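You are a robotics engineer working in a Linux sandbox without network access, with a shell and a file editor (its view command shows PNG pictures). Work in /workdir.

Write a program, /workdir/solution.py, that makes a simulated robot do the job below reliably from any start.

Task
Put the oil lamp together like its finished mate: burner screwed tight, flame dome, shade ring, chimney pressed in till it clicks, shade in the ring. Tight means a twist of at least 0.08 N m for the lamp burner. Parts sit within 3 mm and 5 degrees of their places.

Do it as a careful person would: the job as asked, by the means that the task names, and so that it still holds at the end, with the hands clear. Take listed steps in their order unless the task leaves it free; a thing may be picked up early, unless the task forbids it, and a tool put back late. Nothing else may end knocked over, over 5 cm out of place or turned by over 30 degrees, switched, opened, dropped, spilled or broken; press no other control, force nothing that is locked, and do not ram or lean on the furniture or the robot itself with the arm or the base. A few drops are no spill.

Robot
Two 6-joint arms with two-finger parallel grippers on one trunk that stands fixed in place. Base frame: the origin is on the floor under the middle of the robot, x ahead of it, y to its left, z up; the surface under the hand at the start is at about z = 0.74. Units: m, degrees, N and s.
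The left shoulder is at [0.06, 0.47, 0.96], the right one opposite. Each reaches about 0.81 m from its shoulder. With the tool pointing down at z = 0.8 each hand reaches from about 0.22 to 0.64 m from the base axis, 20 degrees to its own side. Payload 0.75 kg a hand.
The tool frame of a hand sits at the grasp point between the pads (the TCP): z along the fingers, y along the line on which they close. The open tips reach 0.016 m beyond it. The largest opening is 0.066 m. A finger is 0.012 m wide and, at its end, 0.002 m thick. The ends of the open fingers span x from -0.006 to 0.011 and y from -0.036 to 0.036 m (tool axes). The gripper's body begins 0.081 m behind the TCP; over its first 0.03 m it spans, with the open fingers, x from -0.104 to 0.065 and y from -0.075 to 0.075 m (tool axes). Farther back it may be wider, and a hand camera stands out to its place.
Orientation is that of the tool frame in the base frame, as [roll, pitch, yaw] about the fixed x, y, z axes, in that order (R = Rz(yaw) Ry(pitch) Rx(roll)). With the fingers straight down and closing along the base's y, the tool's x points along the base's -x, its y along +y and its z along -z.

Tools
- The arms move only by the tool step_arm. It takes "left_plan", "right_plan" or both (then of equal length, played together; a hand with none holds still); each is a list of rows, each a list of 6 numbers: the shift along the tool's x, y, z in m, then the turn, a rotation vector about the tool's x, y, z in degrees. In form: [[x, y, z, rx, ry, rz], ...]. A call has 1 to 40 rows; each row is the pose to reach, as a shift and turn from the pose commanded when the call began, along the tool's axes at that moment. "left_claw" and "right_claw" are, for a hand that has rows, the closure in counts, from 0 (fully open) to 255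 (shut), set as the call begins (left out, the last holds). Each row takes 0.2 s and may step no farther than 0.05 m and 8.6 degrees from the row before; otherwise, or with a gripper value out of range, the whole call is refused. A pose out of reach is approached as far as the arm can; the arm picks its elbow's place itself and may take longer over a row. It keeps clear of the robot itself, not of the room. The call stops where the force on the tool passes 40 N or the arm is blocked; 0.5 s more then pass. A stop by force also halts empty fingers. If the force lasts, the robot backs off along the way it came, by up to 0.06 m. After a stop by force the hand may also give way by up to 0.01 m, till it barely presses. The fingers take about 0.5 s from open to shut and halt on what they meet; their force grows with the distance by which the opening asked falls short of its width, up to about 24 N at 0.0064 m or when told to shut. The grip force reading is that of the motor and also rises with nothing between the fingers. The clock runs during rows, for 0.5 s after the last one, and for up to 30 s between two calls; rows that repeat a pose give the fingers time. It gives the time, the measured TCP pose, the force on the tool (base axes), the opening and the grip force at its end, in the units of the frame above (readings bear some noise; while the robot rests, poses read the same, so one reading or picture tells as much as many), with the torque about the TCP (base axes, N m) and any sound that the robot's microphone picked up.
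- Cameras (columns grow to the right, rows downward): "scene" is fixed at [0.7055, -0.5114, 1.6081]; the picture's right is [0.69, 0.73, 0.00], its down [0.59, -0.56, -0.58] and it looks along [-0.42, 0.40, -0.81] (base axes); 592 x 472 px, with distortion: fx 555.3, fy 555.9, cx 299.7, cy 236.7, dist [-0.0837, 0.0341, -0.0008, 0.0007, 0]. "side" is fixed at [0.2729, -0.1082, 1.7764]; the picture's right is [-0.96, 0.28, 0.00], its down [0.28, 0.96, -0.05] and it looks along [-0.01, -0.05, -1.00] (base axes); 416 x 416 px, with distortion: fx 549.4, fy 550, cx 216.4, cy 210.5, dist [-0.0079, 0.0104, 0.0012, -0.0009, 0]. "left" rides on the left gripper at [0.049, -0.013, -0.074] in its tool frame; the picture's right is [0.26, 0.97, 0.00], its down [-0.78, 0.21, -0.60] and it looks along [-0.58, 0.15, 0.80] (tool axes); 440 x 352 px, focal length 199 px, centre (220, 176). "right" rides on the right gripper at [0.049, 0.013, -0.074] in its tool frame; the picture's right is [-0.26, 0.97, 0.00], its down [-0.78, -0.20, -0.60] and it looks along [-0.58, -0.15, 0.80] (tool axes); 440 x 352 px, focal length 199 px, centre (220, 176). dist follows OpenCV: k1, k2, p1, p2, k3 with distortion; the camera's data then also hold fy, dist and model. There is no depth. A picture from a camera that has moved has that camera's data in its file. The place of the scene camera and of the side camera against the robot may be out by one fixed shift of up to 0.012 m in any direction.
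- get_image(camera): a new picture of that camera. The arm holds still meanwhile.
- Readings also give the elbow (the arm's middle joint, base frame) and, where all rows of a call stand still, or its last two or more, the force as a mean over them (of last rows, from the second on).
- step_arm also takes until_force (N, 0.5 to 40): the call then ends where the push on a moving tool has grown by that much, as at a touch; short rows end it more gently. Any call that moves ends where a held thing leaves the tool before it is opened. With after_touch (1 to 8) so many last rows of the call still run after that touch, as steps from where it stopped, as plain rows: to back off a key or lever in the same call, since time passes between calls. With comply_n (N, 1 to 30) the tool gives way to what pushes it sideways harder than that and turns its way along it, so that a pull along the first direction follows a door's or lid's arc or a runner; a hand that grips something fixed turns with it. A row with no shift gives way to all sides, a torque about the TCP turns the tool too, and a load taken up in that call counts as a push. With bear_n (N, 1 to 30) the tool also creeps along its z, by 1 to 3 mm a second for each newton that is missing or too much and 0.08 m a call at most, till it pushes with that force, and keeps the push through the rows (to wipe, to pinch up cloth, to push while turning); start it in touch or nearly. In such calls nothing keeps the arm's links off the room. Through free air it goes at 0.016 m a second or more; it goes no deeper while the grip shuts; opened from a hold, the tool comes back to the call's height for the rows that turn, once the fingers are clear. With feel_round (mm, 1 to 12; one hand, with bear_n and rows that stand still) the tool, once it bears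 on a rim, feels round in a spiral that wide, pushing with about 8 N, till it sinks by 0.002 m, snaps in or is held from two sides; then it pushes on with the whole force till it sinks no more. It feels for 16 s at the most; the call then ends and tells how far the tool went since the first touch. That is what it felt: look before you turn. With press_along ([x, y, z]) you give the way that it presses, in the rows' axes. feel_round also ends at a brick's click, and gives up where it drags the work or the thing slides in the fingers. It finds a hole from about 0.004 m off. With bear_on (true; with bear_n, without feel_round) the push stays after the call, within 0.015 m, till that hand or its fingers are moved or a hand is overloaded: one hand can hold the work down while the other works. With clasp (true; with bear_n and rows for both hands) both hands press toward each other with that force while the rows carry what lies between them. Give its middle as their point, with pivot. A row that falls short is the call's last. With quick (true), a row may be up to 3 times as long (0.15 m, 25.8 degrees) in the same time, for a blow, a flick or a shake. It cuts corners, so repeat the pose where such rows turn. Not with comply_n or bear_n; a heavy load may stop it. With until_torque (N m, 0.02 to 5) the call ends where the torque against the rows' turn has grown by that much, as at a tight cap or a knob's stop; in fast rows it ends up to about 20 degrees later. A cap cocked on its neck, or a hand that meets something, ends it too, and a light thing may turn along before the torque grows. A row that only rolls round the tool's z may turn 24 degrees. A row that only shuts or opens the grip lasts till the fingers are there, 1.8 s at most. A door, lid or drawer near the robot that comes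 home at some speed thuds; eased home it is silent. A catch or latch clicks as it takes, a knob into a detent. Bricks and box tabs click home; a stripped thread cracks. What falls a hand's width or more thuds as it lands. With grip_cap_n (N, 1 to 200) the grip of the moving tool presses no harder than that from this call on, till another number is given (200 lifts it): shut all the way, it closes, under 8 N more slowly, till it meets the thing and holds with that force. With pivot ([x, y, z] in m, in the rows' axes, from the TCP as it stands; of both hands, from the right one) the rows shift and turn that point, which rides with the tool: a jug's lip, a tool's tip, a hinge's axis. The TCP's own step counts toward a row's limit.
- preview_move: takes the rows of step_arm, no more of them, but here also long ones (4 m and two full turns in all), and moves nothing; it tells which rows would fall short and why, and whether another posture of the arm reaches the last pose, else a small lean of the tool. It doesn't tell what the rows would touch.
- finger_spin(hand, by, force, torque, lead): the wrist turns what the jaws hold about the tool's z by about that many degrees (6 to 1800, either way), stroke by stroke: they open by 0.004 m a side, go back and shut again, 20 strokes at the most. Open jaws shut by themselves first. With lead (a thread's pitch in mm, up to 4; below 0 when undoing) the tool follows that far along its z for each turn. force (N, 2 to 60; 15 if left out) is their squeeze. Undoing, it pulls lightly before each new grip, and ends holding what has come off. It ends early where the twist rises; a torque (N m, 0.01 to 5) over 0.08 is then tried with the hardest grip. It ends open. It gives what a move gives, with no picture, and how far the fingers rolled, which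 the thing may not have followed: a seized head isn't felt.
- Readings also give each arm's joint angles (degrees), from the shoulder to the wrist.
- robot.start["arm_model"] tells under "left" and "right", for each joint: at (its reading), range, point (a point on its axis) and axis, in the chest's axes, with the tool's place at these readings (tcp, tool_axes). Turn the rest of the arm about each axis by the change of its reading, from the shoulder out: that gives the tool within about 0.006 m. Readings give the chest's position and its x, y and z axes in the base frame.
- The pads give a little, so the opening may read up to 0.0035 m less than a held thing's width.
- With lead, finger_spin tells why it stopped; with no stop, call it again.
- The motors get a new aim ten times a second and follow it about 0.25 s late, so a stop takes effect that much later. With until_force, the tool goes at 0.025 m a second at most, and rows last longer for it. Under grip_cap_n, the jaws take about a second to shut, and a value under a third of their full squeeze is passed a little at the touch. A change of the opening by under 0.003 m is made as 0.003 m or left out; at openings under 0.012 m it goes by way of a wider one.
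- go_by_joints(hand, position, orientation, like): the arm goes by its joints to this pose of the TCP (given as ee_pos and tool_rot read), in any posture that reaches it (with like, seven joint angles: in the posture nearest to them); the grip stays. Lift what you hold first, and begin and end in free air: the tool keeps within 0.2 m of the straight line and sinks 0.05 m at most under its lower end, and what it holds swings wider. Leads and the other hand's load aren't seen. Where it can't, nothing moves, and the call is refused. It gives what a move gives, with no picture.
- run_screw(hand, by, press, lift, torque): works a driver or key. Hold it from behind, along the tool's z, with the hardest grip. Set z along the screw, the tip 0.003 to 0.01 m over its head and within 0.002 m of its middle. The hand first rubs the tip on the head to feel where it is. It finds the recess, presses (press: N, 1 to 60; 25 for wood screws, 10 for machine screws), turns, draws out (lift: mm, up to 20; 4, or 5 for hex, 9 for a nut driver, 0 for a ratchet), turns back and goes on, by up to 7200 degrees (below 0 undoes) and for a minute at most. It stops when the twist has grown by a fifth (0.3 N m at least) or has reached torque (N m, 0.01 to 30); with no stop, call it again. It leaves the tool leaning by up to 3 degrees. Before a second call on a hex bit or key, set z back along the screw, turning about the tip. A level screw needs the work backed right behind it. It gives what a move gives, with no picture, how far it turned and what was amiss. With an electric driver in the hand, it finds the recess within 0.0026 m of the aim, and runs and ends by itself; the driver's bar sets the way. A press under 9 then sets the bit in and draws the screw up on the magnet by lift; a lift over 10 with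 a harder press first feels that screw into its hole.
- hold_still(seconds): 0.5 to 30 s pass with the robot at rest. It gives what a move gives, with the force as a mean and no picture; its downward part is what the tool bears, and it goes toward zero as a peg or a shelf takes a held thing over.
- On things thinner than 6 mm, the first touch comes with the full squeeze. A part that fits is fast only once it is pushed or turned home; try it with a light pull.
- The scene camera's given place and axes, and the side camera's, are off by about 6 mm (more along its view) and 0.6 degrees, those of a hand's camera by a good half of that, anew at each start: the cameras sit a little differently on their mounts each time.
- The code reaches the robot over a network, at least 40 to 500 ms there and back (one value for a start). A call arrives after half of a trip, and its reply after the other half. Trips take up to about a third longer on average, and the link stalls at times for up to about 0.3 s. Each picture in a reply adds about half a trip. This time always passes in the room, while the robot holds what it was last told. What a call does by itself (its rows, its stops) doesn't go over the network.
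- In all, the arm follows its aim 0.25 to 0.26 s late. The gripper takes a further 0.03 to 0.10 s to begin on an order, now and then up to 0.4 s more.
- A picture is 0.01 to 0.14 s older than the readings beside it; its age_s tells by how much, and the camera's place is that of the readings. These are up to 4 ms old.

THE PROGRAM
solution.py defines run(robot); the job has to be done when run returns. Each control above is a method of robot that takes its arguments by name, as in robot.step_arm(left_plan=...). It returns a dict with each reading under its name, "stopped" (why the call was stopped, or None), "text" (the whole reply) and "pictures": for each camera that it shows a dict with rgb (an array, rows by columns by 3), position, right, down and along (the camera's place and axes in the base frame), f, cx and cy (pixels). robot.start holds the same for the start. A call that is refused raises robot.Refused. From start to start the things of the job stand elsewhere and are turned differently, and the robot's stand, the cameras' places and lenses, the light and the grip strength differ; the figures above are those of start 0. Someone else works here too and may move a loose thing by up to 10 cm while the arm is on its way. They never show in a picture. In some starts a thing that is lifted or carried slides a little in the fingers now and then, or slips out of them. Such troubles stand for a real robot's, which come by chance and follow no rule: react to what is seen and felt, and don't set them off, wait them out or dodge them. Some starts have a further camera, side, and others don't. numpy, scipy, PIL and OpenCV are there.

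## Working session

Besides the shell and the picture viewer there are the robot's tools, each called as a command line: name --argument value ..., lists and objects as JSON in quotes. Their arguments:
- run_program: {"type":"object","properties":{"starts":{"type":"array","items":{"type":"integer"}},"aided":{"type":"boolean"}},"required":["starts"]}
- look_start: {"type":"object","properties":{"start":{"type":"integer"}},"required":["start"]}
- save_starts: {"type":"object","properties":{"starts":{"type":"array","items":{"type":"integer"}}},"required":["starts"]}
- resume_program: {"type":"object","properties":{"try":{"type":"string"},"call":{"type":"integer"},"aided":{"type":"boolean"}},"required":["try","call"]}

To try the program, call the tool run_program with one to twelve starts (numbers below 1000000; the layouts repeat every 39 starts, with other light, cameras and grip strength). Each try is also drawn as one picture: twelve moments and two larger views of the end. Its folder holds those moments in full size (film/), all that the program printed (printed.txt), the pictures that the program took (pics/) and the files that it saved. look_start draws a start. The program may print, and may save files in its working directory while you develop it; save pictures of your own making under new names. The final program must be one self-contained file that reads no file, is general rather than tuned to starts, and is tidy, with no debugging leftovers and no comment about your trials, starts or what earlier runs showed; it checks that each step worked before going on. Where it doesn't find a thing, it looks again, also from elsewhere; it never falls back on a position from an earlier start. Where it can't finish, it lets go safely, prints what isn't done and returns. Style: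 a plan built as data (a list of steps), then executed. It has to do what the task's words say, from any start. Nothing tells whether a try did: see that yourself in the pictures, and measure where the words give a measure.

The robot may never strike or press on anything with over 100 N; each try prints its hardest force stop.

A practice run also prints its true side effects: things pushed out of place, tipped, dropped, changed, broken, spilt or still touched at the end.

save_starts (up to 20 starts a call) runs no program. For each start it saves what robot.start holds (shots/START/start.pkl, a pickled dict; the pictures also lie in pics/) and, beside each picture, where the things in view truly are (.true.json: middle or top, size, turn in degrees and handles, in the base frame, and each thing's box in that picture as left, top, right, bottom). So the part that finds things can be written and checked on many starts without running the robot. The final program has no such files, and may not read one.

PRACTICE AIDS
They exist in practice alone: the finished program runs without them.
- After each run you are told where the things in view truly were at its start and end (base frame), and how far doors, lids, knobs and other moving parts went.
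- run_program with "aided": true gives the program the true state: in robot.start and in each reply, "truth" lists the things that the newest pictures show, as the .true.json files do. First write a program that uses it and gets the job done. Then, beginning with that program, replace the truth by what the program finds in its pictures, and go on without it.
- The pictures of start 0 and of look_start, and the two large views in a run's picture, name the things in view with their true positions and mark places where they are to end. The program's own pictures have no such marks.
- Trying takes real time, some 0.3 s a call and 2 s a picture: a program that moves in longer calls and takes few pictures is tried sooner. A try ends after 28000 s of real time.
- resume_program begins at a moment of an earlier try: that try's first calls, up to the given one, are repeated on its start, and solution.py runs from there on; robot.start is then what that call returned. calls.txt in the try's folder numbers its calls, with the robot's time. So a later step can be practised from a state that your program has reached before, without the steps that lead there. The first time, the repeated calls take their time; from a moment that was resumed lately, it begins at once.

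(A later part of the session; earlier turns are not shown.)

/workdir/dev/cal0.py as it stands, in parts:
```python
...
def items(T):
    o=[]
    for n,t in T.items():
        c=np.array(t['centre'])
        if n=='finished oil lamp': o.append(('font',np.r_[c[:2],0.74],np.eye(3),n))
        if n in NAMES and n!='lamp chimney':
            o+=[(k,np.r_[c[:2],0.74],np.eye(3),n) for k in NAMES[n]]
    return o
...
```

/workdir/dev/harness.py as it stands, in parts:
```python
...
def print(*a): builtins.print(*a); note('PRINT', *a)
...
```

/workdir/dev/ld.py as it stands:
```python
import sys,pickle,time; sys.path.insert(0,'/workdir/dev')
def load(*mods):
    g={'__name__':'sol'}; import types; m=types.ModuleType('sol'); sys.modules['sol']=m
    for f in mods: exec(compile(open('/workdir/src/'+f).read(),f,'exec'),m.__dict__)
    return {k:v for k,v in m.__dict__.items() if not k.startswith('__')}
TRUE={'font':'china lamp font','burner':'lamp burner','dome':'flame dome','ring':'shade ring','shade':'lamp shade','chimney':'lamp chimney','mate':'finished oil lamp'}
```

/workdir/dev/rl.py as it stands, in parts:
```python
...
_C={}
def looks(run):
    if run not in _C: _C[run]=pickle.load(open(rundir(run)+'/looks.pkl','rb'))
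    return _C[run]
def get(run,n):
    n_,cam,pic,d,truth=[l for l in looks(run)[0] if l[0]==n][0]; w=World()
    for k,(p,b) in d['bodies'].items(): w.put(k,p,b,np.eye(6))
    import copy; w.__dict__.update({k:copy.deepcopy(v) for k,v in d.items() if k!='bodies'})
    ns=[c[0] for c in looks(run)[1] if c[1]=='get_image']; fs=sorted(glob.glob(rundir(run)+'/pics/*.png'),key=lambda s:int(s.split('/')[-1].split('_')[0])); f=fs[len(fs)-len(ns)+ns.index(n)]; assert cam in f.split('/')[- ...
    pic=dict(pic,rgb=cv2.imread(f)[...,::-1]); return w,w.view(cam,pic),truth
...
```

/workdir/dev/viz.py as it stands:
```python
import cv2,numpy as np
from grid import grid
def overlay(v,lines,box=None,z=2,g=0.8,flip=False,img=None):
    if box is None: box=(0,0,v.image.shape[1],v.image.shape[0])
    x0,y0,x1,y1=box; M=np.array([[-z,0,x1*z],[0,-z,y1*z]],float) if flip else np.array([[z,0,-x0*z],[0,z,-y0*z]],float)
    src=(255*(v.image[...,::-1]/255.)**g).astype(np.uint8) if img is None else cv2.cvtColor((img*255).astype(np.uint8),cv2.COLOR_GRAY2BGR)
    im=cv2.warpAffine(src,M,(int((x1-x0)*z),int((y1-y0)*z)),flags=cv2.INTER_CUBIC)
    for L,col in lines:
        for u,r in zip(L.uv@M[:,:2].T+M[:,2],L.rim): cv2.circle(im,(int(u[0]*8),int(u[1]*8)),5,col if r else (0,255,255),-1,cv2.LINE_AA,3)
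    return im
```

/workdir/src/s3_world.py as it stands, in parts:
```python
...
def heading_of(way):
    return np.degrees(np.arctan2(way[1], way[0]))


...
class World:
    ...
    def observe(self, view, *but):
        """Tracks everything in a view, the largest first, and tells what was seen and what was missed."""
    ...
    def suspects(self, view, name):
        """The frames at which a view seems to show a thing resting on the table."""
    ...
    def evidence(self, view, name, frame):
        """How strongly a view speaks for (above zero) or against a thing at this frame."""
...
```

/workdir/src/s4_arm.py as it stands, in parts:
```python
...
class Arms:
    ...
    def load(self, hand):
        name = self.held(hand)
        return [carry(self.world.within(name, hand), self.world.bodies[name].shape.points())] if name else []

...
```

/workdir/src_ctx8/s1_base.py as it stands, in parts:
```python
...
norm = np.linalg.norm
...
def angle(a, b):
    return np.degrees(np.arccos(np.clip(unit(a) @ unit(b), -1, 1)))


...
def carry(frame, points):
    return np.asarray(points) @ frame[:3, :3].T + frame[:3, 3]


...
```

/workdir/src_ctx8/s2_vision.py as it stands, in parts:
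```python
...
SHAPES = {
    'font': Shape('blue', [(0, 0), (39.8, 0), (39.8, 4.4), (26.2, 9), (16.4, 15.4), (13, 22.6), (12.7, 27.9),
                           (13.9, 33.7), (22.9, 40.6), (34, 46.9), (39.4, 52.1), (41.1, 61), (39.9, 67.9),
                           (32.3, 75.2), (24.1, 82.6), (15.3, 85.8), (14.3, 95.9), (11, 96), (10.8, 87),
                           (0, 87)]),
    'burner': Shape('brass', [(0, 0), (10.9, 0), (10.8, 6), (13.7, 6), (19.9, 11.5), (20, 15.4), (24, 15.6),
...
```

```bash
cd /workdir; cat dev/rl.py dev/e12.py dev/e11.py dev/harness.py dev/mk.py dev/ed.py dev/short.sh dev/sh2.sh; ls runs | tail -30; nproc; df -h . | tail -1
```

```text
"""rl.py run call[:name[:half_mm]] ...   replays looks offline and draws them"""
from ld import *
globals().update(load('s1_base.py','s2_vision.py','s3_world.py'))
from viz import *
import glob
np.set_printoptions(linewidth=200,suppress=True,precision=2)
def rundir(r): return glob.glob(f'/workdir/runs/{r}*')[0]
_C={}
def looks(run):
    if run not in _C: _C[run]=pickle.load(open(rundir(run)+'/looks.pkl','rb'))
    return _C[run]
def get(run,n):
    n_,cam,pic,d,truth=[l for l in looks(run)[0] if l[0]==n][0]; w=World()
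    for k,(p,b) in d['bodies'].items(): w.put(k,p,b,np.eye(6))
    import copy; w.__dict__.update({k:copy.deepcopy(v) for k,v in d.items() if k!='bodies'})
    ns=[c[0] for c in looks(run)[1] if c[1]=='get_image']; fs=sorted(glob.glob(rundir(run)+'/pics/*.png'),key=lambda s:int(s.split('/')[-1].split('_')[0])); f=fs[len(fs)-len(ns)+ns.index(n)]; assert cam in f.split('/')[-1]
    pic=dict(pic,rgb=cv2.imread(f)[...,::-1]); return w,w.view(cam,pic),truth
def draw(run,n,name=None,half=None,size=440,observe=True,lines=True,cls=None):
    w,v,truth=get(run,n)
    if observe: res=w.observe(v)
    else: res={}
    L=[(v.outline(b.shape,w.frame(k),w.screens(k),2),(0,0,255) if res.get(k) else (255,0,255)) for k,b in w.bodies.items() if v.depth(w.middle(k))>0.03 and lines]
    flip=v.camera in HANDS; img=None if cls is None else v.colours[cls]*(0.5+0.5*v.free)+0.2*(1-v.free)
    if name is None: im=overlay(v,L,None,size/v.image.shape[1],flip=flip,img=img)
    else:
        m=w.middle(name); u=v.project(m); r=(half/1000 if half else w.bodies[name].shape.size*1.5)*v.scale(m); im=overlay(v,L,np.r_[u-r,u+r],size/2/r,flip=flip,img=img)
    cv2.putText(im,f'{run} #{n}',(3,14),0,0.45,(255,255,0),1); return im
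if __name__=='__main__':
    run=sys.argv[1]; ims=[]; size=440; cols=3
    for a in sys.argv[2:]:
        if a[0]=='s': size=int(a[1:]); continue
        if a[0]=='c': cols=int(a[1:]); continue
        if a[0]=='r': run=a[1:]; continue
        raw=a.endswith('-'); pre=a.endswith('<'); cls=a.split('=')[1] if '=' in a else None; a=a.split('=')[0].rstrip('-<').split(':')
        ims.append(draw(run,int(a[0]),a[1] if len(a)>1 else None,float(a[2]) if len(a)>2 else None,size,not pre,not raw,cls))
    grid(ims,min(cols,len(ims)),'/workdir/out/g.png')

def experiment(robot):
    job = Job(robot); w = job.world; S = []
    for step in PLAN[:2]: job.attempt(step)
    def views(name):
        t = dict(_P.truth[name]); ns = []; c = np.array(t['centre']) + np.random.uniform(-0.008, 0.008, 3) * [1, 1, 0]
        w.lay(name, pose([c[0], c[1], TABLE]), ON_TABLE)
        way = cheapest(job.planner.viewpoint(h, w.middle(name) + Z * 0.025) for h in HANDS)
        if way.cost == np.inf: return
        hand, first = way.hand, heading_of(way.frame[:3, 0])
        ways = [way, job.planner.viewpoint(hand, w.middle(name) + Z * 0.025, [first + d for d in range(60, 301, 15)]), cheapest(job.planner.takes(hand, name))]
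        for way in ways:
            if way.cost < np.inf:
                job.arms.grip(hand, OPEN); job.approach(hand, way.posture); w.lost.add(name); job.look(hand); w.lost.discard(name); ns.append(_P.n)
            else: ns.append(None)
        S.append((name, ns, dict(_P.truth[name]))); builtins.print(name, _P.truth[name]['tilt'], end='; ')
        pickle.dump(S, open('samples.pkl', 'wb'))
    for name in ('dome', 'burner'):
        for h in (0, 0.035, 0.045, 0.06):
            try:
                if h:
                    for _ in range(4):
                        w.upset.clear(); job.need(name)
                        way = cheapest(x for hand in HANDS for x in job.planner.takes(hand, name))
                        if way.cost == np.inf: raise Trouble('no way')
                        if job.grasp(name, way): break
                    job.lift(way.hand, h)
                    job.arms.call('step_arm', **{f'{way.hand}_plan': [[0] * 6] * 5, f'{way.hand}_claw': 0})
                    w.lay(name, w.frame(name), ON_TABLE); w.lost.add(name)
                    job.arms.park(way.hand); job.look(*job.arms.cameras)
                if not h or _P.truth[name]['tilt'] > 20: views(name)
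                if _P.truth[name]['tilt'] > 20: break
                w.lost.add(name)
            except Trouble as e:
                builtins.print(name, e); job.recover(); break

_drops = {'dome': 2, 'burner': 2}
def _pick(job, name, way, old=Job.pick):
    r = old(job, name, way)
    if r and _drops.get(name) and job.world.tilt(name) < 20 and abs(lean_of(job.world.within(way.hand, name))) < 45:
        _drops[name] -= 1
        job.lift(way.hand, 0.02)
        job.arms.call('step_arm', **{f'{way.hand}_plan': [[0] * 6] * 5, f'{way.hand}_claw': 0})
        truth(job, name); truth(job, name, cam=way.hand)
        t = _P.truth[name]; builtins.print('DROP', name, t['tilt'])
        if t['tilt'] > 20: _drops[name] = 0
        mark(job, 'dropped')
        job.arms.feel(way.hand)
    return r
Job.pick = _pick
PLAN[:] = PLAN[:5]

# ======== development harness
import pickle, builtins, time as _time, copy as _copy, traceback, base64, zlib
np.set_printoptions(linewidth=220, suppress=True, precision=2)
_LOG = open('log.txt', 'w')
def note(*a): builtins.print(*a, file=_LOG, flush=True)
def print(*a): builtins.print(*a); note('PRINT', *a)
_TRUE={'china lamp font':'font','lamp burner':'burner','flame dome':'dome','shade ring':'ring','lamp shade':'shade','lamp chimney':'chimney','finished oil lamp':'mate'}
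def _snap(w):
    d = {k: _copy.deepcopy(v) for k, v in w.__dict__.items() if k not in ('bodies', 'options', 'last_fit')}
    d['bodies'] = {n: (b.parent, b.base.copy()) for n, b in w.bodies.items()}
    return d
def _restore(w, d):
    for n, (p, b) in d['bodies'].items(): w.put(n, p, b, np.eye(6))
    w.__dict__.update({k: v for k, v in d.items() if k != 'bodies'})
class _Proxy:
    def __init__(s, robot):
        s.robot, s.start, s.Refused, s.n, s.looks, s.calls, s.truth = robot, robot.start, robot.Refused, _RESUME_AT, [], [], {}
        s.seen(robot.start)
    def seen(s, r):
        s.fresh = {_TRUE[t['name']]: t for t in r.get('truth', []) if t['name'] in _TRUE}; s.truth.update(s.fresh)
        if 'burner' in s.fresh:
            t = s.fresh['burner']; t['centre'] = np.array(t['centre']) - spin(Z, t['yaw']) @ [0.005, 0, 0]
    def __getattr__(s, name):
        def f(**k):
            try: r = getattr(s.robot, name)(**k)
            except s.Refused as e: note('REFUSED', name, e); raise
            s.n += 1; s.seen(r)
            s.calls.append((s.n, name, k, {a: b for a, b in r.items() if a != 'pictures'}))
            if name == 'get_image': s.pic = (s.n, k['camera'], {a: b for a, b in r['pictures'][k['camera']].items() if a != 'rgb'})
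            elif name != 'preview_move':
                h = k.get('hand') or ('left' if 'left_plan' in k else 'right'); extra = {a: b for a, b in k.items() if a not in ('left_plan', 'right_plan', 'position', 'orientation', 'like', 'hand')}
                note(f"#{s.n} {r['time']:.1f}s {name[:4]} {h[0]} n={len(k.get(h + '_plan', []))}", extra or '', (np.array(r[h + '_ee_pos']) * 1e3).round(1), 'gap', round(r[h + '_finger_gap'] * 1e3, 1), 'F', r[h + '_wrist_force'], r[h + '_ft_torque'], *[l for l in r['text'].split('\n') if not l.startswith(('time', 'left_', 'right_', 'chest', 'right joints', 'left joints'))])
            return r
        return f
_RESUME_AT, _STATE = 0, None
def _wrap(cls, name, before=None, after=None):
    old = getattr(cls, name)
    def new(self, *a, **k):
        if before: before(self, *a, **k)
        r = old(self, *a, **k)
        if after: after(self, r, *a, **k)
        return r
    setattr(cls, name, new)
def _before_view(w, camera, picture):
    if hasattr(_P, 'pic') and 'pic' in _P.__dict__: _P.looks.append((*_P.pic, _snap(w), dict(_P.fresh)))
def _after_track(w, r, view, name):
    if r is not None:
        f = w.last_fit; _T.append(f"{name[:2] if ' ' not in name else 'ms'}{'' if r else '!'}:{f.quality:.2f}/{f.share:.1f}/{w.surprise if f.quality > 0.5 else -1:.0f}" if f.share else name[:2] + ':none')
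def _after_observe(w, r, view, *but):
    if but: return
    o = []
    for n, t in _P.fresh.items():
        if n in w.bodies and r.get(n) and n != 'mate': o.append(f"{n[:2]}{((w.middle(n) - t['centre']) * 1e3).round(1)}" + (f"t{angle(w.frame(n)[:3, 2], Z):.1f}/{t['tilt']}" if w.bodies[n].parent or n in w.upset else ''))
    note(f'#{_P.n} look {view.camera}', *_T, '| err', *o); _T.clear()
def _after_search(w, r, name, views): note('search', name, [v.camera for v in views], r, np.round(sorted([e for e, f in w.options])[::-1][:3], 2), (w.middle(name).round(3).tolist(), round(w.tilt(name))) if r else '', 'true tilt', _P.truth.get(name, {}).get('tilt'), [(round(float(e), 2), round(angle(f[:3, 2], Z))) for e, f in sorted(w.options, key=lambda o: -o[0])[:6]] if name in w.upset else ''); _T.clear()
def _after_settle(a, r, hand, goal, point, *x, **k): note('  settle', (carry(a.world.frame(hand), point) - carry(goal, point)) * 1e3, np.degrees(change(goal, a.world.frame(hand))[3:]), 'q', a.world.posture(hand).round(0))
_T = []
_wrap(World, 'view', _before_view); _wrap(World, 'track', None, _after_track); _wrap(World, 'observe', None, _after_observe); _wrap(World, 'search', None, _after_search)
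_wrap(World, 'fit_fingers', None, lambda w, r, v: note('fingers', v.camera, r, w.state[w.slot[v.camera, 'mount']][:3] * 1e3))
_wrap(Arms, 'settle', None, _after_settle)
_wrap(World, 'find_turn', None, lambda w, r, v, n: note('turn', n, w.spoke_score.max().round(2), np.median(w.spoke_score).round(2), round(heading_of(w.frame(n)[:3, 0])), _P.truth.get(n, {}).get('yaw', 0)))
for _n in ('pick', 'set_down', 'move', 'align', 'sink', 'regrip', 'leave', 'find', 'inspect', 'take_seated'):
    _wrap(Job, _n, (lambda n: lambda j, *a: note('>>', n, *[(x.hand, round(float(x.cost), 2), round(angle(-x.grasp[:3, 2], Z)), x.posture.round(0).tolist()) if isinstance(x, Way) else x for x in a]) if n != 'find' else None)(_n))
_wrap(Job, 'bring', None, lambda j, r, hand, name, frame: note('  misfit', (j.world.within(name, 'font')[:3, 3] - Z * SEAT.get(name, 0)) * 1e3, round(j.world.tilt(name), 1)) if name != 'font' else None)
_wrap(Job, 'check_seat', None, lambda j, r, hand, name: note('  seat', name, np.array(j.misfit(name)) * [1e3, 1e3, 1]))
def mark(job, label):
    note('MARK', label, _P.n)
    d = dict(world=_snap(job.world), arms={k: _copy.deepcopy(v) for k, v in job.arms.__dict__.items() if k not in ('robot', 'world', 'reply')}, job={k: _copy.deepcopy(v) for k, v in job.__dict__.items() if k not in ('arms', 'world', 'views', 'view', 'planner')})
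    pickle.dump(d, open(f'mark_{_P.n}.pkl', 'wb'))
_run = run
def run(robot):
    global _P
    _P = _Proxy(robot); t = _time.time()
    try: (globals().get('experiment') or _run)(_P)
    except Exception: note(traceback.format_exc()); builtins.print(traceback.format_exc()[-900:])
    finally:
        pickle.dump((_P.looks, _P.calls), open('looks.pkl', 'wb')); note('real', round(_time.time() - t), 'cpu', round(_time.process_time()))

def truth(job, *names, cam='scene'):
    _P.get_image(camera=cam); note('  truth', *[f"{n} {(np.array(_P.fresh[n]['centre']) * 1e3).round(1)} yaw {_P.fresh[n]['yaw']} tilt {_P.fresh[n]['tilt']} {({k: v for k, v in _P.fresh[n].items() if k not in ('name', 'centre', 'size', 'yaw', 'tilt', 'foot_top_z', 'box')}) or ''};" for n in names if n in _P.fresh])

_wrap(Arms, 'press', lambda a, h, f, p: setattr(a, '_q0', a.world.joints[h]), lambda a, r, h, f, p: note('  press', f, 'moved', a.world.joints[h] - a._q0, 'lag', a.world.joints[h] - a.command[h]))
_wrap(World, 'search_lamp', None, lambda w, r, name, views: (note('search_lamp', name, r, np.round(sorted([e for e, f in w.options])[::-1][:3], 2), (w.within(name, 'font')[:3, 3] - Z * SEAT[name]) * 1e3 if r else '', w.tilt(name) if r else ''), _T.clear()))
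_wrap(Job, 'recover', lambda j: note('>> recover'))
def _attempt(job, step, troubled=False, old=Job.attempt):
    if step.words in job.__dict__.setdefault('done', set()): return True
    note('STEP', step.words); ok = old(job, step, troubled)
    if ok: job.done.add(step.words); mark(job, step.part)
    return ok
Job.attempt = _attempt
def _job_init(job, robot, old=Job.__init__):
    if _STATE: robot.start.setdefault('pictures', {})
    old(job, robot)
    if _STATE:
        d = pickle.loads(zlib.decompress(base64.b64decode(_STATE))); _restore(job.world, d['world']); job.arms.__dict__.update(d['arms']); job.__dict__.update(d['job'])
Job.__init__ = _job_init
_wrap(Job, 'offer', None, lambda j, r, name: mark(j, 'offered ' + name))

_wrap(Job, 'inspect', None, lambda j, r, name: note('  inspected', *[f"{n}{np.array(j.misfit(n)) * [1e3, 1e3, 1]}" for n in PARTS if n in j.world.bodies and j.world.bodies[n].parent == 'font']))
_wrap(World, 'anchor', None, lambda w, r, v: (note('anchor', v.camera, r, np.degrees(w.state[w.slot[v.camera, 'joints']])), _T.clear()))
"""mk.py [final] | [exp.py] [run call]"""
import sys,glob,base64,zlib
s=''.join(open(f).read() for f in sorted(glob.glob('/workdir/src/s*.py')))
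a=sys.argv[1:]
if a[:1]!=['final']:
    s+=open('/workdir/dev/harness.py').read()
    if a and a[0].endswith('.py'): s+=open('/workdir/dev/'+a.pop(0)).read()
    if a: s+=f"\n_RESUME_AT={a[1]}\n_STATE={base64.b64encode(zlib.compress(open(f'/workdir/runs/{a[0]}/mark_{a[1]}.pkl','rb').read()))!r}\n"
compile(s,'solution.py','exec'); open('/workdir/solution.py','w').write(s)
"""small editing helper"""
class F:
    def __init__(s,n):
        import glob; s.p=n if '/' in n else glob.glob(f'/workdir/src/s{n}*')[0]; s.s=open(s.p).read()
    def rep(s,a,b):
        assert s.s.count(a)==1,(s.s.count(a),a); s.s=s.s.replace(a,b); open(s.p,'w').write(s.s); return s
    def cut(s,a,b,new):
        assert s.s.count(a)==1,(s.s.count(a),a); i=s.s.index(a); j=s.s.index(b,i+1); s.s=s.s[:i]+new+s.s[j:]; open(s.p,'w').write(s.s); return s
#!/bin/bash
# compact log: short.sh [rundir]
d=${1:-$(ls -d /workdir/runs/* | tail -1)}; [ -d "$d" ] || d=$(ls -d /workdir/runs/$1 2>/dev/null || ls -d /workdir/runs/$1* | head -1)
sed -E "s/  */ /g; s/ step / /; s/\[ /[/g; s/ \]/]/g; s/, 'grip_cap_n': 200//; s/\{'(right|left)_claw': ([0-9]+)\}/claw\2/; s/ [0-9.]+s ([lr]) n=/ \1/; s/ \(the readings are from after the stop\)//; s/ stops so far: [0-9]+, the hardest at [0-9]+ N//; s/(stopped in row [0-9]+[^;]*);.*/\1/; s/, /,/g; s/gap /g/; s/ F \[[^]]*\] \[[^]]*\]//" $d/log.txt
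#!/bin/bash
# sh2.sh run part(2 letters): log with only that part's fits
o=$(echo "fo|sh|ms|ma|ch|ri|do|bu" | sed "s/|$2//; s/^$2|//")
/workdir/dev/short.sh $1 | awk '/MARK dropped|left the tool/{f=1} f' | grep -v '^#[0-9]* [lr][0-9]* \[.*g[0-9.]*$' | grep -v ' settle\| press 0\|>> leave\| misfit' | sed -E "s/ ($o)!?:[^ ]*//g; s/ ($o)\[[^]]*\](t[0-9.\/]*)?//g" | grep -v 'look [a-z]* | err$' | cut -c1-200
037_start58
037_start64
037_start66
037_start73
037_start88
037_start89
037_start90
037_start91
037_start92
037_start93
037_start94
037_start95
038_start0
038_start13
038_start15
038_start38
038_start8
038_start9
039_start0
039_start13
039_start16
039_start17
039_start2
039_start25
039_start3
039_start34
039_start38
039_start6
039_start8
039_start9
2
/dev/vda        252G  5.1G   77G   7% /
```

```bash
cd /workdir/dev; cat > t_top.py <<'EOF'
from rl import *
import copy, time
rows=[]
runs=sorted(glob.glob('/workdir/runs/039_*'))
sel=runs[int(sys.argv[1])::2]
for d in sel:
    run=d.split('/')[-1]
    try: S=pickle.load(open(d+'/samples.pkl','rb'))
    except Exception as e: print(run,e); continue
    import rl; rl._C[run]=pickle.load(open(d+'/looks.pkl','rb')); rl.rundir=lambda r:'/workdir/runs/'+r
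    for name,ns,t in S:
        vs=[]
        for n in ns:
            if n is None: vs.append(None); continue
            w,v,_=rl.get(run,n); w.lost.add(name); w.observe(v); vs.append(v)
        w.upset={name}; t0=time.time()
        views=[v for v in vs if v is not None]
        opts=[]
        for v in views:
            for f in w.suspects(v,name):
                if norm(carry(f,SHAPES[name].middle)[:2]-t['centre'][:2])<0.03:
                    opts.append((round(angle(f[:3,2],Z)),round(heading_of(f[:3,2])),[w.evidence(u,name,f) if u is not None else np.nan for u in vs],f))
        best={}
        for lean,h,e,f in opts:
            if lean not in best or np.nansum(e)>np.nansum(best[lean][1]): best[lean]=(h,e,f)
        print(run[4:],name,ns,'tilt',t['tilt'],'|',*[f"{l}@{h}:{np.nansum(e):.2f}{np.round(e,2)}" for l,(h,e,f) in sorted(best.items(),key=lambda x:-np.nansum(x[1][1]))],f'{time.time()-t0:.0f}s',flush=True)
        rows.append((run,name,ns,t,opts))
pickle.dump(rows,open(f'/workdir/out/top{sys.argv[1]}.pkl','wb'))
EOF
(OMP_NUM_THREADS=1 python3 t_top.py 0 > ../out/top0.txt 2>&1 &  OMP_NUM_THREADS=1 python3 t_top.py 1 > ../out/top1.txt 2>&1; wait); cat ../out/top0.txt ../out/top1.txt | sed 's/  */ /g' | sort -k2,2 -s
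```

```text
start0 burner [52, None, 55] tilt 0 | 0@0:0.98[0.46 nan 0.52] 180@-180:0.88[0.36 nan 0.52] 115@-80:0.57[0.15 nan 0.41] 50@107:0.55[0.19 nan 0.36] 5s
start0 burner [78, 81, 84] tilt 50 | 50@59:1.79[0.61 0.64 0.53] 115@-97:1.23[0.42 0.6 0.21] 180@-180:0.57[0.24 0.22 0.11] 0@0:0.56[0.26 0.14 0.15] 11s
start16 burner [65, 68, 71] tilt 0 | 0@0:1.37[0.49 0.25 0.63] 180@-180:1.06[0.31 0.15 0.6 ] 50@103:0.78[0.14 0.08 0.56] 115@-47:0.40[ 0.13 -0.11 0.38] 12s
start16 burner [99, 102, 105] tilt 50 | 50@151:1.18[0.38 0.31 0.49] 115@-50:0.59[0.19 0.06 0.33] 0@0:0.41[0.09 0.14 0.19] 180@180:0.32[0.12 0.01 0.19] 11s
start2 burner [41, None, None] tilt 0 | 0@0:0.49[0.49 nan nan] 180@-180:0.34[0.34 nan nan] 115@127:0.30[0.3 nan nan] 50@-51:0.25[0.25 nan nan] 1s
start3 burner [79, 82, 85] tilt 0 | 0@0:1.48[0.47 0.41 0.6 ] 180@180:1.18[0.31 0.26 0.6 ] 50@115:0.83[0.11 0.15 0.57] 115@141:0.22[ 0.31 -0.02 -0.06] 5s
start3 burner [132, 135, 138] tilt 115 | 115@-144:1.41[0.5 0.41 0.5 ] 50@54:0.50[0.33 0.02 0.15] 0@0:0.31[ 0.22 -0.02 0.11] 7s
start38 burner [70, 73, 76] tilt 0 | 0@0:1.22[0.4 0.3 0.53] 180@-180:1.10[0.3 0.32 0.48] 50@70:0.45[0.08 0.23 0.14] 115@-123:0.24[0.07 0.11 0.06] 11s
start38 burner [154, 157, 160] tilt 50 | 50@28:1.37[0.3 0.52 0.55] 115@-134:0.62[0.08 0.44 0.1 ] 0@0:0.41[0.13 0.18 0.09] 11s
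start8 burner [67, None, None] tilt 0 | 0@0:0.52[0.52 nan nan] 180@180:0.38[0.38 nan nan] 115@121:0.28[0.28 nan nan] 50@-52:0.25[0.25 nan nan] 2s
start8 burner [93, None, None] tilt 50 | 115@-36:0.38[0.38 nan nan] 50@143:0.32[0.32 nan nan] 2s
start13 burner [70, 73, 76] tilt 0 | 0@0:1.51[0.48 0.49 0.54] 180@-180:1.16[0.33 0.38 0.46] 50@92:0.58[0.14 0.18 0.25] 115@-71:0.42[0.06 0.16 0.2 ] 11s
start13 burner [144, None, None] tilt 50 | 50@-32:0.55[0.55 nan nan] 0@0:0.13[0.13 nan nan] 115@151:0.12[0.12 nan nan] 2s
start17 burner [64, 67, 70] tilt 0 | 0@0:1.62[0.52 0.5 0.6 ] 180@-180:1.26[0.37 0.41 0.48] 50@-145:0.53[0.14 0.19 0.2 ] 115@-74:0.45[0.09 0.34 0.02] 8s
start17 burner [112, 115, 118] tilt 50 | 50@-133:1.75[0.68 0.46 0.6 ] 115@40:1.44[0.68 0.26 0.49] 180@180:0.59[0.2 0.05 0.34] 0@0:0.54[0.16 0.09 0.3 ] 9s
start25 burner [70, 73, 76] tilt 0 | 0@0:1.60[0.52 0.45 0.62] 180@180:1.31[0.36 0.33 0.62] 50@-108:0.96[0.19 0.2 0.57] 115@46:0.66[0.15 0.11 0.39] 9s
start25 burner [99, 102, 105] tilt 50 | 50@106:1.28[0.31 0.5 0.47] 180@-180:0.40[0.12 0.16 0.12] 115@77:0.37[-0.05 0.18 0.24] 0@0:0.23[0.03 0.03 0.17] 8s
start34 burner [49, 52, 55] tilt 0 | 0@0:1.67[0.55 0.5 0.62] 180@180:1.39[0.41 0.4 0.58] 50@-166:0.95[0.21 0.18 0.56] 115@14:0.67[0.15 0.06 0.46] 5s
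start34 burner [78, 81, 84] tilt 115 | 115@-172:1.18[0.54 0.34 0.29] 50@144:0.57[0.18 0.18 0.21] 0@0:0.28[0.04 0.14 0.11] 6s
start6 burner [55, None, 58] tilt 0 | 0@0:0.83[0.44 nan 0.39] 115@97:0.38[0.22 nan 0.16] 50@87:0.28[0.14 nan 0.14] 4s
start6 burner [81, None, None] tilt 50 | 115@-77:0.66[0.66 nan nan] 50@103:0.62[0.62 nan nan] 180@180:0.21[0.21 nan nan] 0@0:0.17[0.17 nan nan] 2s
start9 burner [40, 43, 46] tilt 0 | 0@0:0.18[-0.36 -0.03 0.57] 50@-143:-0.15[-0.31 0.02 0.14] 115@-80:-0.33[-0.45 -0.28 0.39] 7s
start9 burner [92, 95, 98] tilt 50 | 50@-137:1.01[0.23 0.36 0.41] 115@-101:0.26[-0.11 0.17 0.2 ] 0@0:0.11[-0.02 0.09 0.05] 7s
start0 dome [13, 16, 19] tilt 0 | 0@0:1.66[0.6 0.51 0.55] 180@-180:1.33[0.45 0.41 0.47] 90@-44:1.11[0.53 0.27 0.31] 5s
start0 dome [43, 46, 49] tilt 90 | 90@-85:1.72[0.68 0.61 0.43] 0@0:0.83[0.17 0.56 0.11] 180@-180:0.66[0.24 0.34 0.07] 4s
start16 dome [13, None, None] tilt 0 | 0@0:0.62[0.62 nan nan] 90@141:0.57[0.57 nan nan] 180@-180:0.45[0.45 nan nan] 1s
start2 dome [13, 16, 19] tilt 0 | 0@0:1.64[0.63 0.58 0.42] 180@-180:1.37[0.58 0.51 0.27] 90@-111:0.97[0.58 0.26 0.14] 3s
start3 dome [13, 16, 19] tilt 0 | 0@0:1.69[0.64 0.53 0.52] 180@180:1.27[0.5 0.4 0.37] 90@-60:1.10[0.57 0.28 0.26] 4s
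start38 dome [13, 16, 19] tilt 0 | 0@0:1.67[0.61 0.52 0.53] 180@180:1.34[0.5 0.4 0.44] 90@126:1.09[0.57 0.17 0.35] 4s
start38 dome [61, 64, 67] tilt 90 | 90@-50:1.40[0.49 0.41 0.5 ] 0@0:0.80[0.47 0.18 0.15] 180@-180:0.66[0.3 0.3 0.06] 4s
start8 dome [12, 15, 18] tilt 0 | 0@0:1.54[0.61 0.6 0.33] 180@-180:1.21[0.48 0.51 0.22] 90@76:0.83[0.51 0.3 0.02] 5s
start8 dome [57, 60, 63] tilt 90 | 90@34:1.70[0.69 0.52 0.49] 180@-180:0.48[0.19 0.12 0.16] 0@0:0.39[0.15 0. 0.24] 4s
start13 dome [12, 15, 18] tilt 0 | 0@0:1.65[0.68 0.68 0.3 ] 180@180:1.11[0.51 0.49 0.11] 90@152:0.97[0.63 0.21 0.12] 3s
start13 dome [60, 63, 66] tilt 90 | 90@167:1.94[0.67 0.59 0.68] 180@180:0.89[0.43 0.19 0.27] 0@0:0.76[0.57 0.09 0.1 ] 3s
start17 dome [12, 16, 19] tilt 0 | 0@0:1.34[0.51 0.51 0.31] 180@180:1.18[0.47 0.46 0.25] 90@-67:0.82[0.23 0.5 0.09] 4s
start17 dome [57, 60, None] tilt 90 | 90@-136:0.57[0. 0.57 nan] 180@180:0.28[0.09 0.19 nan] 0@0:0.07[-0.14 0.2 nan] 2s
start25 dome [12, 16, 19] tilt 0 | 0@0:1.46[0.65 0.55 0.26] 180@180:1.10[0.52 0.44 0.14] 90@169:1.04[0.61 0.33 0.09] 3s
start25 dome [61, 64, 67] tilt 90 | 90@173:2.03[0.69 0.67 0.66] 180@-180:0.77[0.29 0.15 0.32] 0@0:0.64[0.28 0.17 0.19] 2s
start34 dome [13, 16, 19] tilt 0 | 0@0:1.55[0.6 0.53 0.42] 180@-180:1.27[0.47 0.45 0.35] 90@-59:0.99[0.52 0.23 0.23] 3s
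start34 dome [42, None, 45] tilt 90 | 90@164:1.25[0.61 nan 0.63] 180@180:0.20[0.17 nan 0.03] 0@0:0.14[0.1 nan 0.04] 2s
start6 dome [12, 16, 19] tilt 0 | 0@0:1.37[0.59 0.57 0.22] 90@125:0.85[0.55 0.2 0.09] 3s
start6 dome [44, 48, 51] tilt 90 | 90@60:1.75[0.68 0.52 0.55] 0@0:0.50[ 0.12 0.44 -0.05] 3s
start9 dome [13, None, 16] tilt 0 | 0@0:1.08[0.59 nan 0.49] 90@131:0.81[0.54 nan 0.26] 180@180:0.52[0.45 nan 0.07] 1s
start9 dome [37, None, None] tilt 90 | 90@-42:0.64[0.64 nan nan] 0@0:0.41[0.41 nan nan] 180@180:0.36[0.36 nan nan] 0s
```

```bash
cd /workdir; for r in 038_start0 038_start13 038_start15 038_start38 038_start8 038_start9; do echo == $r; cat runs/$r/printed.txt | head -20; dev/short.sh $r | grep -E '>> (pick|set_down|move)|truth|MARK|search ' | tail -n +8 | cut -c1-170 | head -40; done 2>&1 | head -150
```

```text
== 038_start0
Trouble when I came to screw the burner tight: the burner is not between the fingers.
Trouble when I came to screw the burner tight: a straight move leaves the reach of the arm.
Trouble when I came to screw the burner tight: a straight move leaves the reach of the arm.
Trouble when I came to screw the burner tight: a straight move leaves the reach of the arm.
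Trouble when I came to screw the burner tight: the burner is not where it was.
Trouble when I came to screw the burner tight: the burner is not where it was.
Trouble when I came to screw the burner tight: the burner is not where it was.
Not done: screw the burner tight; set the flame dome on the burner.
MARK None 4
MARK None 9
MARK font 9
>> pick burner ('right',0.37,0,[58.0,25.0,101.0,0.0,53.0,-2.0])
>> pick burner ('right',0.49,0,[58.0,25.0,102.0,-0.0,53.0,-50.0])
search burner ['right'] True [0.68 0.65 0.51] ([0.289,-0.113,0.757],178) true tilt 0 [(0.68,180),(0.65,0),(0.51,50),(0.23,50),(0.16,50),(0.15,115)]
>> pick burner ('right',7.4,148,[64.0,47.0,68.0,-14.0,96.0,-24.0])
search burner ['right'] True [0.68 0.66 0.29] ([0.289,-0.112,0.757],176) true tilt 0 [(0.68,180),(0.66,0),(0.29,50),(0.2,50),(0.2,115),(0.2,50)]
>> pick burner ('right',7.26,146,[57.0,47.0,67.0,-0.0,97.0,-3.0])
>> set_down right burner
search burner ['right','scene','side'] True [0.47 0.08 0.05] ([0.309,-0.038,0.76],0) true tilt 0 [(0.47,0),(0.08,115),(0.05,50),(0.04,115),(0.02,115),(0.01,50)]
>> pick burner ('right',0.3,0,[60.0,38.0,78.0,0.0,64.0,-45.0])
search burner ['right'] True [0.64 0.55 0.31] ([0.308,-0.04,0.757],179) true tilt 0 [(0.64,180),(0.55,50),(0.31,115),(0.27,115),(0.26,50),(0.16,115)]
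>> pick burner ('right',7.45,149,[50.0,29.0,100.0,40.0,41.0,-83.0])
search burner ['right','scene','side'] True [0.48 0.25 0.21] ([0.308,-0.037,0.76],0) true tilt 0 [(0.48,0),(0.25,50),(0.21,50),(0.14,50),(0.11,115),(0.08,115)]
>> pick burner ('right',0.3,0,[60.0,38.0,78.0,-0.0,64.0,-15.0])
search burner ['right'] True [0.65 0.65 0.55] ([0.308,-0.039,0.757],179) true tilt 0 [(0.65,180),(0.65,0),(0.55,50),(0.31,50),(0.3,115),(0.22,50)]
>> pick burner ('right',7.67,149,[50.0,29.0,100.0,41.0,41.0,-84.0])
search burner ['right','scene','side'] True [0.48 0.28 0.17] ([0.307,-0.037,0.76],0) true tilt 0 [(0.48,0),(0.28,50),(0.17,50),(0.14,50),(0.11,115),(0.07,115)]
>> pick burner ('right',0.3,0,[60.0,38.0,78.0,0.0,64.0,-30.0])
search burner ['right'] True [0.65 0.63 0.54] ([0.308,-0.039,0.757],179) true tilt 0 [(0.65,180),(0.63,0),(0.54,50),(0.22,115),(0.17,50),(0.16,115)]
>> pick burner ('right',7.63,149,[50.0,29.0,100.0,39.0,40.0,-83.0])
search burner ['right','scene','side'] True [0.51 0.26 0.22] ([0.307,-0.037,0.76],0) true tilt 0 [(0.51,0),(0.26,50),(0.22,50),(0.22,50),(0.15,50),(0.14,115)]
>> pick burner ('right',0.3,0,[61.0,38.0,78.0,0.0,64.0,-44.0])
search burner ['right'] True [0.63 0.55 0.24] ([0.308,-0.039,0.757],179) true tilt 0 [(0.63,180),(0.55,50),(0.24,50),(0.24,115),(0.24,115),(0.15,50)]
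>> pick burner ('right',7.47,149,[50.0,29.0,100.0,40.0,40.0,-82.0])
>> set_down right burner
search burner ['right'] True [0.51 0.33 0.29] ([0.313,-0.159,0.76],49) true tilt 50 [(0.51,50),(0.33,50),(0.29,115),(0.23,115),(0.18,0),(0.08,180)]
>> pick burner ('right',0.99,19,[58.0,39.0,81.0,-13.0,87.0,-23.0])
search burner ['right'] True [0.52 0.34 0.29] ([0.312,-0.159,0.76],49) true tilt 50 [(0.52,50),(0.34,50),(0.29,115),(0.28,115),(0.14,0),(0.13,115)]
>> pick burner ('right',1.0,19,[58.0,39.0,82.0,-13.0,87.0,-23.0])
>> set_down right burner
>> pick burner ('right',0.37,0,[60.0,39.0,77.0,0.0,64.0,-3.0])
search burner ['right'] True [0.63 0.58 0.54] ([0.311,-0.038,0.757],180) true tilt 0 [(0.63,180),(0.58,0),(0.54,50),(0.53,50),(0.36,115),(0.14,50)]
>> pick burner ('right',7.75,150,[50.0,29.0,100.0,40.0,40.0,-83.0])
search burner ['right','scene','side'] True [0.25 0.15 0.14] ([0.312,-0.041,0.761],50) true tilt 0 [(0.25,50),(0.15,50),(0.14,50),(0.09,115),(0.06,115),(0.03,115)]
search burner ['right'] True [0.46 0.17 0.13] ([0.311,-0.037,0.76],0) true tilt 0 [(0.46,0),(0.17,50),(0.13,115),(0.08,115),(0.01,50),(0.01,115)]
>> pick burner ('right',0.3,0,[60.0,38.0,77.0,0.0,64.0,-45.0])
search burner ['right'] True [0.66 0.6 0.31] ([0.311,-0.039,0.757],179) true tilt 0 [(0.66,180),(0.6,50),(0.31,115),(0.25,50),(0.21,115),(0.11,50)]
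>> pick burner ('right',7.5,149,[50.0,29.0,99.0,40.0,40.0,-82.0])
== 038_start13
DROP burner 50
Trouble when I came to screw the burner tight: the burner is not between the fingers.
Trouble when I came to screw the burner tight: there is no way to move the ring.
Trouble when I came to screw the burner tight: there is no way to move the ring.
Trouble when I came to screw the burner tight: there is no way to move the ring.
Trouble when I came to screw the burner tight: there is no way to move the ring.
Trouble when I came to screw the burner tight: there is no way to move the ring.
Trouble when I came to screw the burner tight: there is no way to move the ring.
Not done: screw the burner tight; set the flame dome on the burner.
MARK None 4
MARK None 9
MARK font 9
>> pick burner ('right',0.85,0,[47.0,57.0,42.0,0.0,81.0,17.0])
>> pick burner ('right',0.71,0,[47.0,56.0,44.0,-0.0,80.0,16.0])
 truth burner [319. -37.1 759.] yaw -79.0 tilt 50 ;
 truth burner [319. -37.1 759.] yaw -79.0 tilt 50 ;
MARK dropped 28
search burner ['right'] True [0.1 0.09 0.01] ([0.568,-0.012,0.76],119) true tilt 50 [(0.1,115),(0.09,115),(0.01,115),(-0.01,115),(-0.05,115),(-0.1,115)]
>> pick burner ('right',12.62,149,[44.0,57.0,45.0,-6.0,46.0,-13.0])
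search burner ['right'] True [0.29 0.13 0.09] ([0.573,-0.041,0.758],116) true tilt 50 [(0.29,115),(0.13,115),(0.09,50),(0.03,115),(0.02,115),(0.01,115)]
>> move ring [0.59 -0.03 0.74]
>> move ring [0.59 -0.03 0.74]
>> move ring [0.58 -0.03 0.74]
>> move ring [0.58 -0.03 0.74]
>> move ring [0.58 -0.03 0.74]
>> move ring [0.58 -0.03 0.74]
MARK None 50
== 038_start15
DROP burner 50
Trouble when I came to screw the burner tight: the burner is not between the fingers.
Trouble when I came to screw the burner tight: the burner is not where it was.
Trouble when I came to screw the burner tight: the burner is not where it was.
Trouble when I came to screw the burner tight: the burner is not between the fingers.
Trouble when I came to screw the burner tight: the burner is not where it was.
Trouble when I came to screw the burner tight: there is no way to take the burner.
Trouble when I came to screw the burner tight: the burner is not where it was.
Not done: screw the burner tight; set the flame dome on the burner.
MARK None 4
MARK None 9
MARK font 9
>> pick burner ('left',1.55,10,[49.0,25.0,103.0,-1.0,43.0,4.0])
>> pick burner ('left',1.59,10,[46.0,25.0,101.0,9.0,46.0,-44.0])
 truth burner [367.5 143.8 764.] yaw -72.0 tilt 50 ;
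 truth burner [367.5 143.8 764.] yaw -72.0 tilt 50 ;
MARK dropped 28
search burner ['left'] True [0.52 0.4 0.27] ([0.366,0.143,0.76],50) true tilt 50 [(0.52,50),(0.4,115),(0.27,0),(0.25,115),(0.23,50),(0.19,180)]
>> pick burner ('left',2.01,20,[35.0,24.0,108.0,42.0,43.0,-97.0])
search burner ['left'] True [0.63 0.46] ([0.367,0.143,0.761],49) true tilt 50 [(0.63,50),(0.46,115)]
>> pick burner ('left',1.98,19,[35.0,24.0,108.0,42.0,43.0,-97.0])
>> set_down left burner
>> pick burner ('right',0.63,0,[66.0,51.0,53.0,-0.0,76.0,6.0])
search burner ['right'] True [0.66 0.62 0.53] ([0.287,0.038,0.757],179) true tilt 0 [(0.66,180),(0.62,0),(0.53,50),(0.35,115),(0.31,50),(0.26,115)]
>> pick burner ('right',7.92,157,[64.0,35.0,85.0,7.0,39.0,-15.0])
>> set_down right burner
search burner ['right'] True [0.68 0.66 0.24] ([0.309,-0.292,0.757],178) true tilt 0 [(0.68,180),(0.66,0),(0.24,50),(0.2,50),(0.2,50),(0.16,115)]
>> pick burner ('right',7.5,148,[38.0,29.0,102.0,-3.0,82.0,-6.0])
search burner ['right'] True [0.68 0.62 0.28] ([0.31,-0.292,0.757],178) true tilt 0 [(0.68,180),(0.62,0),(0.28,50),(0.28,50),(0.2,50),(0.17,50)]
>> pick burner ('right',7.5,148,[38.0,27.0,104.0,-3.0,79.0,-6.0])
>> set_down right burner
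search burner ['right'] True [0.5 0.5 0.44] ([0.3,-0.266,0.758],175) true tilt 0 [(0.5,180),(0.5,0),(0.44,115),(0.18,50),(0.14,50),(0.07,50)]
>> pick burner ('right',7.59,145,[36.0,33.0,97.0,7.0,88.0,2.0])
search burner ['right'] True [0.68 0.62 0.28] ([0.299,-0.265,0.757],177) true tilt 0 [(0.68,180),(0.62,0),(0.28,50),(0.23,50),(0.21,115),(0.18,50)]
>> pick burner ('right',7.5,147,[37.0,29.0,101.0,6.0,82.0,3.0])
>> set_down right burner
>> pick burner ('right',6.46,102,[16.0,11.0,133.0,47.0,43.0,52.0])
search burner ['right'] True [0.5 0.37 0.33] ([0.318,-0.278,0.761],49) true tilt 50 [(0.5,50),(0.37,50),(0.33,115),(0.28,115),(0.16,0),(0.08,115)]
>> pick burner ('right',1.68,19,[47.0,24.0,108.0,-17.0,74.0,154.0])
>> set_down right burner
>> pick burner ('right',0.36,0,[37.0,10.0,126.0,-0.0,44.0,5.0])
search burner ['right'] True [0.65 0.6 0.54] ([0.309,-0.279,0.756],180) true tilt 0 [(0.65,180),(0.6,0),(0.54,50),(0.51,50),(0.3,115),(0.15,50)]
>> pick burner ('right',7.59,150,[35.0,28.0,102.0,3.0,80.0,4.0])
search burner ['right'] True [0.66 0.59 0.32] ([0.311,-0.283,0.756],177) true tilt 0 [(0.66,180),(0.59,0),(0.32,50),(0.25,50),(0.2,50),(0.15,115)]
>> pick burner ('right',7.51,147,[39.0,28.0,102.0,-4.0,80.0,-4.0])
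search burner ['right'] True [0.67 0.64 0.28] ([0.311,-0.283,0.757],177) true tilt 0 [(0.67,180),(0.64,0),(0.28,50),(0.25,50),(0.22,50),(0.19,115)]
>> pick burner ('right',7.6,147,[38.0,31.0,99.0,-1.0,85.0,-8.0])
>> set_down right burner
>> pick burner ('right',5.85,88,[12.0,14.0,134.0,54.0,50.0,47.0])
== 038_start38
DROP burner 0
Trouble when I came to screw the burner tight: the burner is not between the fingers.
DROP burner 50
Trouble when I came to screw the burner tight: the burner is not between the fingers.
Trouble when I came to screw the burner tight: the burner is not where it was.
Trouble when I came to screw the burner tight: the burner is not where it was.
Trouble when I came to screw the burner tight: the burner is not between the fingers.
Trouble when I came to screw the burner tight: the burner is not where it was.
Trouble when I came to screw the burner tight: the burner is not where it was.
Not done: screw the burner tight; set the flame dome on the burner.
MARK None 4
MARK None 9
MARK font 9
>> pick burner ('right',0.41,0,[55.0,42.0,72.0,0.0,67.0,-5.0])
search burner ['right','scene','side'] True [0.83 0.82 0.02] ([0.341,0.026,0.76],0) true tilt 0 
>> pick burner ('right',0.69,0,[60.0,55.0,46.0,-0.0,79.0,30.0])
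 truth burner [336.1 24. 760.] yaw -12.0 tilt 0 ;
 truth burner [336.1 24. 760.] yaw -12.0 tilt 0 ;
MARK dropped 30
search burner ['right'] True [0.68 0.63 0.35] ([0.336,0.026,0.757],178) true tilt 0 [(0.68,180),(0.63,0),(0.35,50),(0.35,115),(0.25,50),(0.19,115)]
>> pick burner ('right',7.35,156,[61.0,37.0,82.0,1.0,39.0,-0.0])
search burner ['right'] True [0.52 0.36 0.35] ([0.338,0.027,0.76],0) true tilt 0 [(0.52,0),(0.36,180),(0.35,115),(0.22,50),(0.12,115),(0.12,50)]
```

```bash
cd /workdir/dev; cat > t_top2.py <<'EOF'
from rl import *
import rl
rl.rundir=lambda r:'/workdir/runs/'+r
rows=pickle.load(open(f'/workdir/out/top{sys.argv[1]}.pkl','rb'))
for run,name,ns,t,opts in rows:
    L=rl.looks(run)[0]; fx={}
    for l in L:
        if l[0]<ns[0] and l[1] in ('scene','side'): fx[l[1]]=l[0]
    vs=[]
    for c,n in fx.items():
        w,v,_=rl.get(run,n); w.lost.add(name); w.observe(v); vs.append((w,v))
    best={}
    for lean,h,e,f in opts:
        e2=[w.evidence(v,name,f) if 'font' in w.bodies else np.nan for w,v in vs]; tot=np.nansum(e)+np.nansum(e2)
        if lean not in best or tot>best[lean][0]: best[lean]=(tot,h,np.nansum(e),e2)
    print(run[4:],name,sum(n is not None for n in ns),'tilt',t['tilt'],'|',*[f"{l}@{h}:{tot:.2f}={e:.2f}+{np.round(e2,2)}" for l,(tot,h,e,e2) in sorted(best.items(),key=lambda x:-x[1][0])[:3]],flush=True)
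EOF
(OMP_NUM_THREADS=1 python3 t_top2.py 0 > ../out/top0.txt 2>&1 &  OMP_NUM_THREADS=1 python3 t_top2.py 1 > ../out/top1.txt 2>&1; wait); cat ../out/top0.txt ../out/top1.txt | sed 's/  */ /g' | sort -k2,2 -s | grep -v 'tilt 0 ' 
```

```text
start0 burner 3 tilt 50 | 50@62:2.83=1.79+[0.49 0.55] 115@-124:1.93=1.23+[0.29 0.42] 180@-180:1.15=0.57+[0.3 0.28]
start16 burner 3 tilt 50 | 50@151:2.28=1.18+[0.47 0.63] 115@-50:1.20=0.59+[0.15 0.47] 0@0:1.02=0.41+[0.23 0.38]
start3 burner 3 tilt 115 | 115@-143:2.72=1.41+[0.62 0.69] 50@54:1.59=0.50+[0.57 0.52] 0@0:1.28=0.31+[0.48 0.49]
start38 burner 3 tilt 50 | 50@27:2.44=1.37+[0.66 0.41] 115@-134:1.44=0.62+[0.54 0.28] 0@0:1.13=0.41+[0.54 0.17]
start8 burner 1 tilt 50 | 50@143:1.62=0.32+[0.63 0.68] 115@-36:1.42=0.38+[0.59 0.45]
start13 burner 1 tilt 50 | 50@-32:1.78=0.55+[0.59 0.63] 115@151:1.16=0.12+[0.47 0.56] 0@0:0.66=0.13+[0.26 0.28]
start17 burner 3 tilt 50 | 50@-130:2.79=1.74+[0.47 0.57] 115@40:2.00=1.44+[0.09 0.48] 180@180:0.99=0.59+[0.15 0.25]
start25 burner 3 tilt 50 | 50@106:1.79=1.28+[0. 0.51] 115@-75:0.67=0.33+[0. 0.34] 180@-180:0.66=0.40+[0. 0.26]
start34 burner 3 tilt 115 | 115@-172:2.41=1.18+[0.63 0.61] 50@144:1.46=0.57+[0.39 0.5 ] 0@0:0.86=0.28+[0.28 0.3 ]
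start6 burner 1 tilt 50 | 50@103:1.78=0.62+[0.61 0.55] 115@-77:1.52=0.66+[0.48 0.38] 180@180:0.90=0.21+[0.36 0.33]
start9 burner 3 tilt 50 | 50@-136:1.70=0.99+[0.3 0.42] 115@48:0.83=0.25+[0.25 0.33] 0@0:0.54=0.11+[0.25 0.18]
start0 dome 3 tilt 90 | 90@-85:2.80=1.72+[0.45 0.63] 0@0:1.31=0.83+[0.38 0.1 ] 180@-180:1.20=0.66+[0.38 0.16]
start38 dome 3 tilt 90 | 90@-50:2.40=1.40+[0.5 0.5] 0@0:1.34=0.80+[0.35 0.19] 180@-180:1.32=0.66+[0.36 0.31]
start8 dome 3 tilt 90 | 90@34:3.02=1.70+[0.69 0.63] 180@-180:1.37=0.48+[0.69 0.21] 0@0:1.31=0.39+[0.7 0.22]
start13 dome 3 tilt 90 | 90@167:3.01=1.94+[0.57 0.49] 180@180:1.39=0.89+[0.41 0.09] 0@0:1.35=0.75+[0.4 0.2]
start17 dome 2 tilt 90 | 90@-136:1.77=0.57+[0.61 0.59] 180@180:0.97=0.28+[0.48 0.21] 0@0:0.68=0.07+[0.46 0.15]
start25 dome 3 tilt 90 | 90@174:3.16=2.03+[0.67 0.47] 180@-180:1.14=0.77+[0.24 0.14] 0@0:1.06=0.64+[0.28 0.13]
start34 dome 2 tilt 90 | 90@164:2.12=1.25+[0.42 0.45] 180@180:0.67=0.20+[0.27 0.2 ] 0@0:0.65=0.14+[0.28 0.23]
start6 dome 3 tilt 90 | 90@60:2.69=1.75+[0.62 0.33] 0@0:1.07=0.50+[0.48 0.09]
start9 dome 1 tilt 90 | 90@-42:1.87=0.64+[0.66 0.56] 0@0:1.01=0.41+[0.42 0.18] 180@180:0.87=0.36+[0.36 0.15]
```

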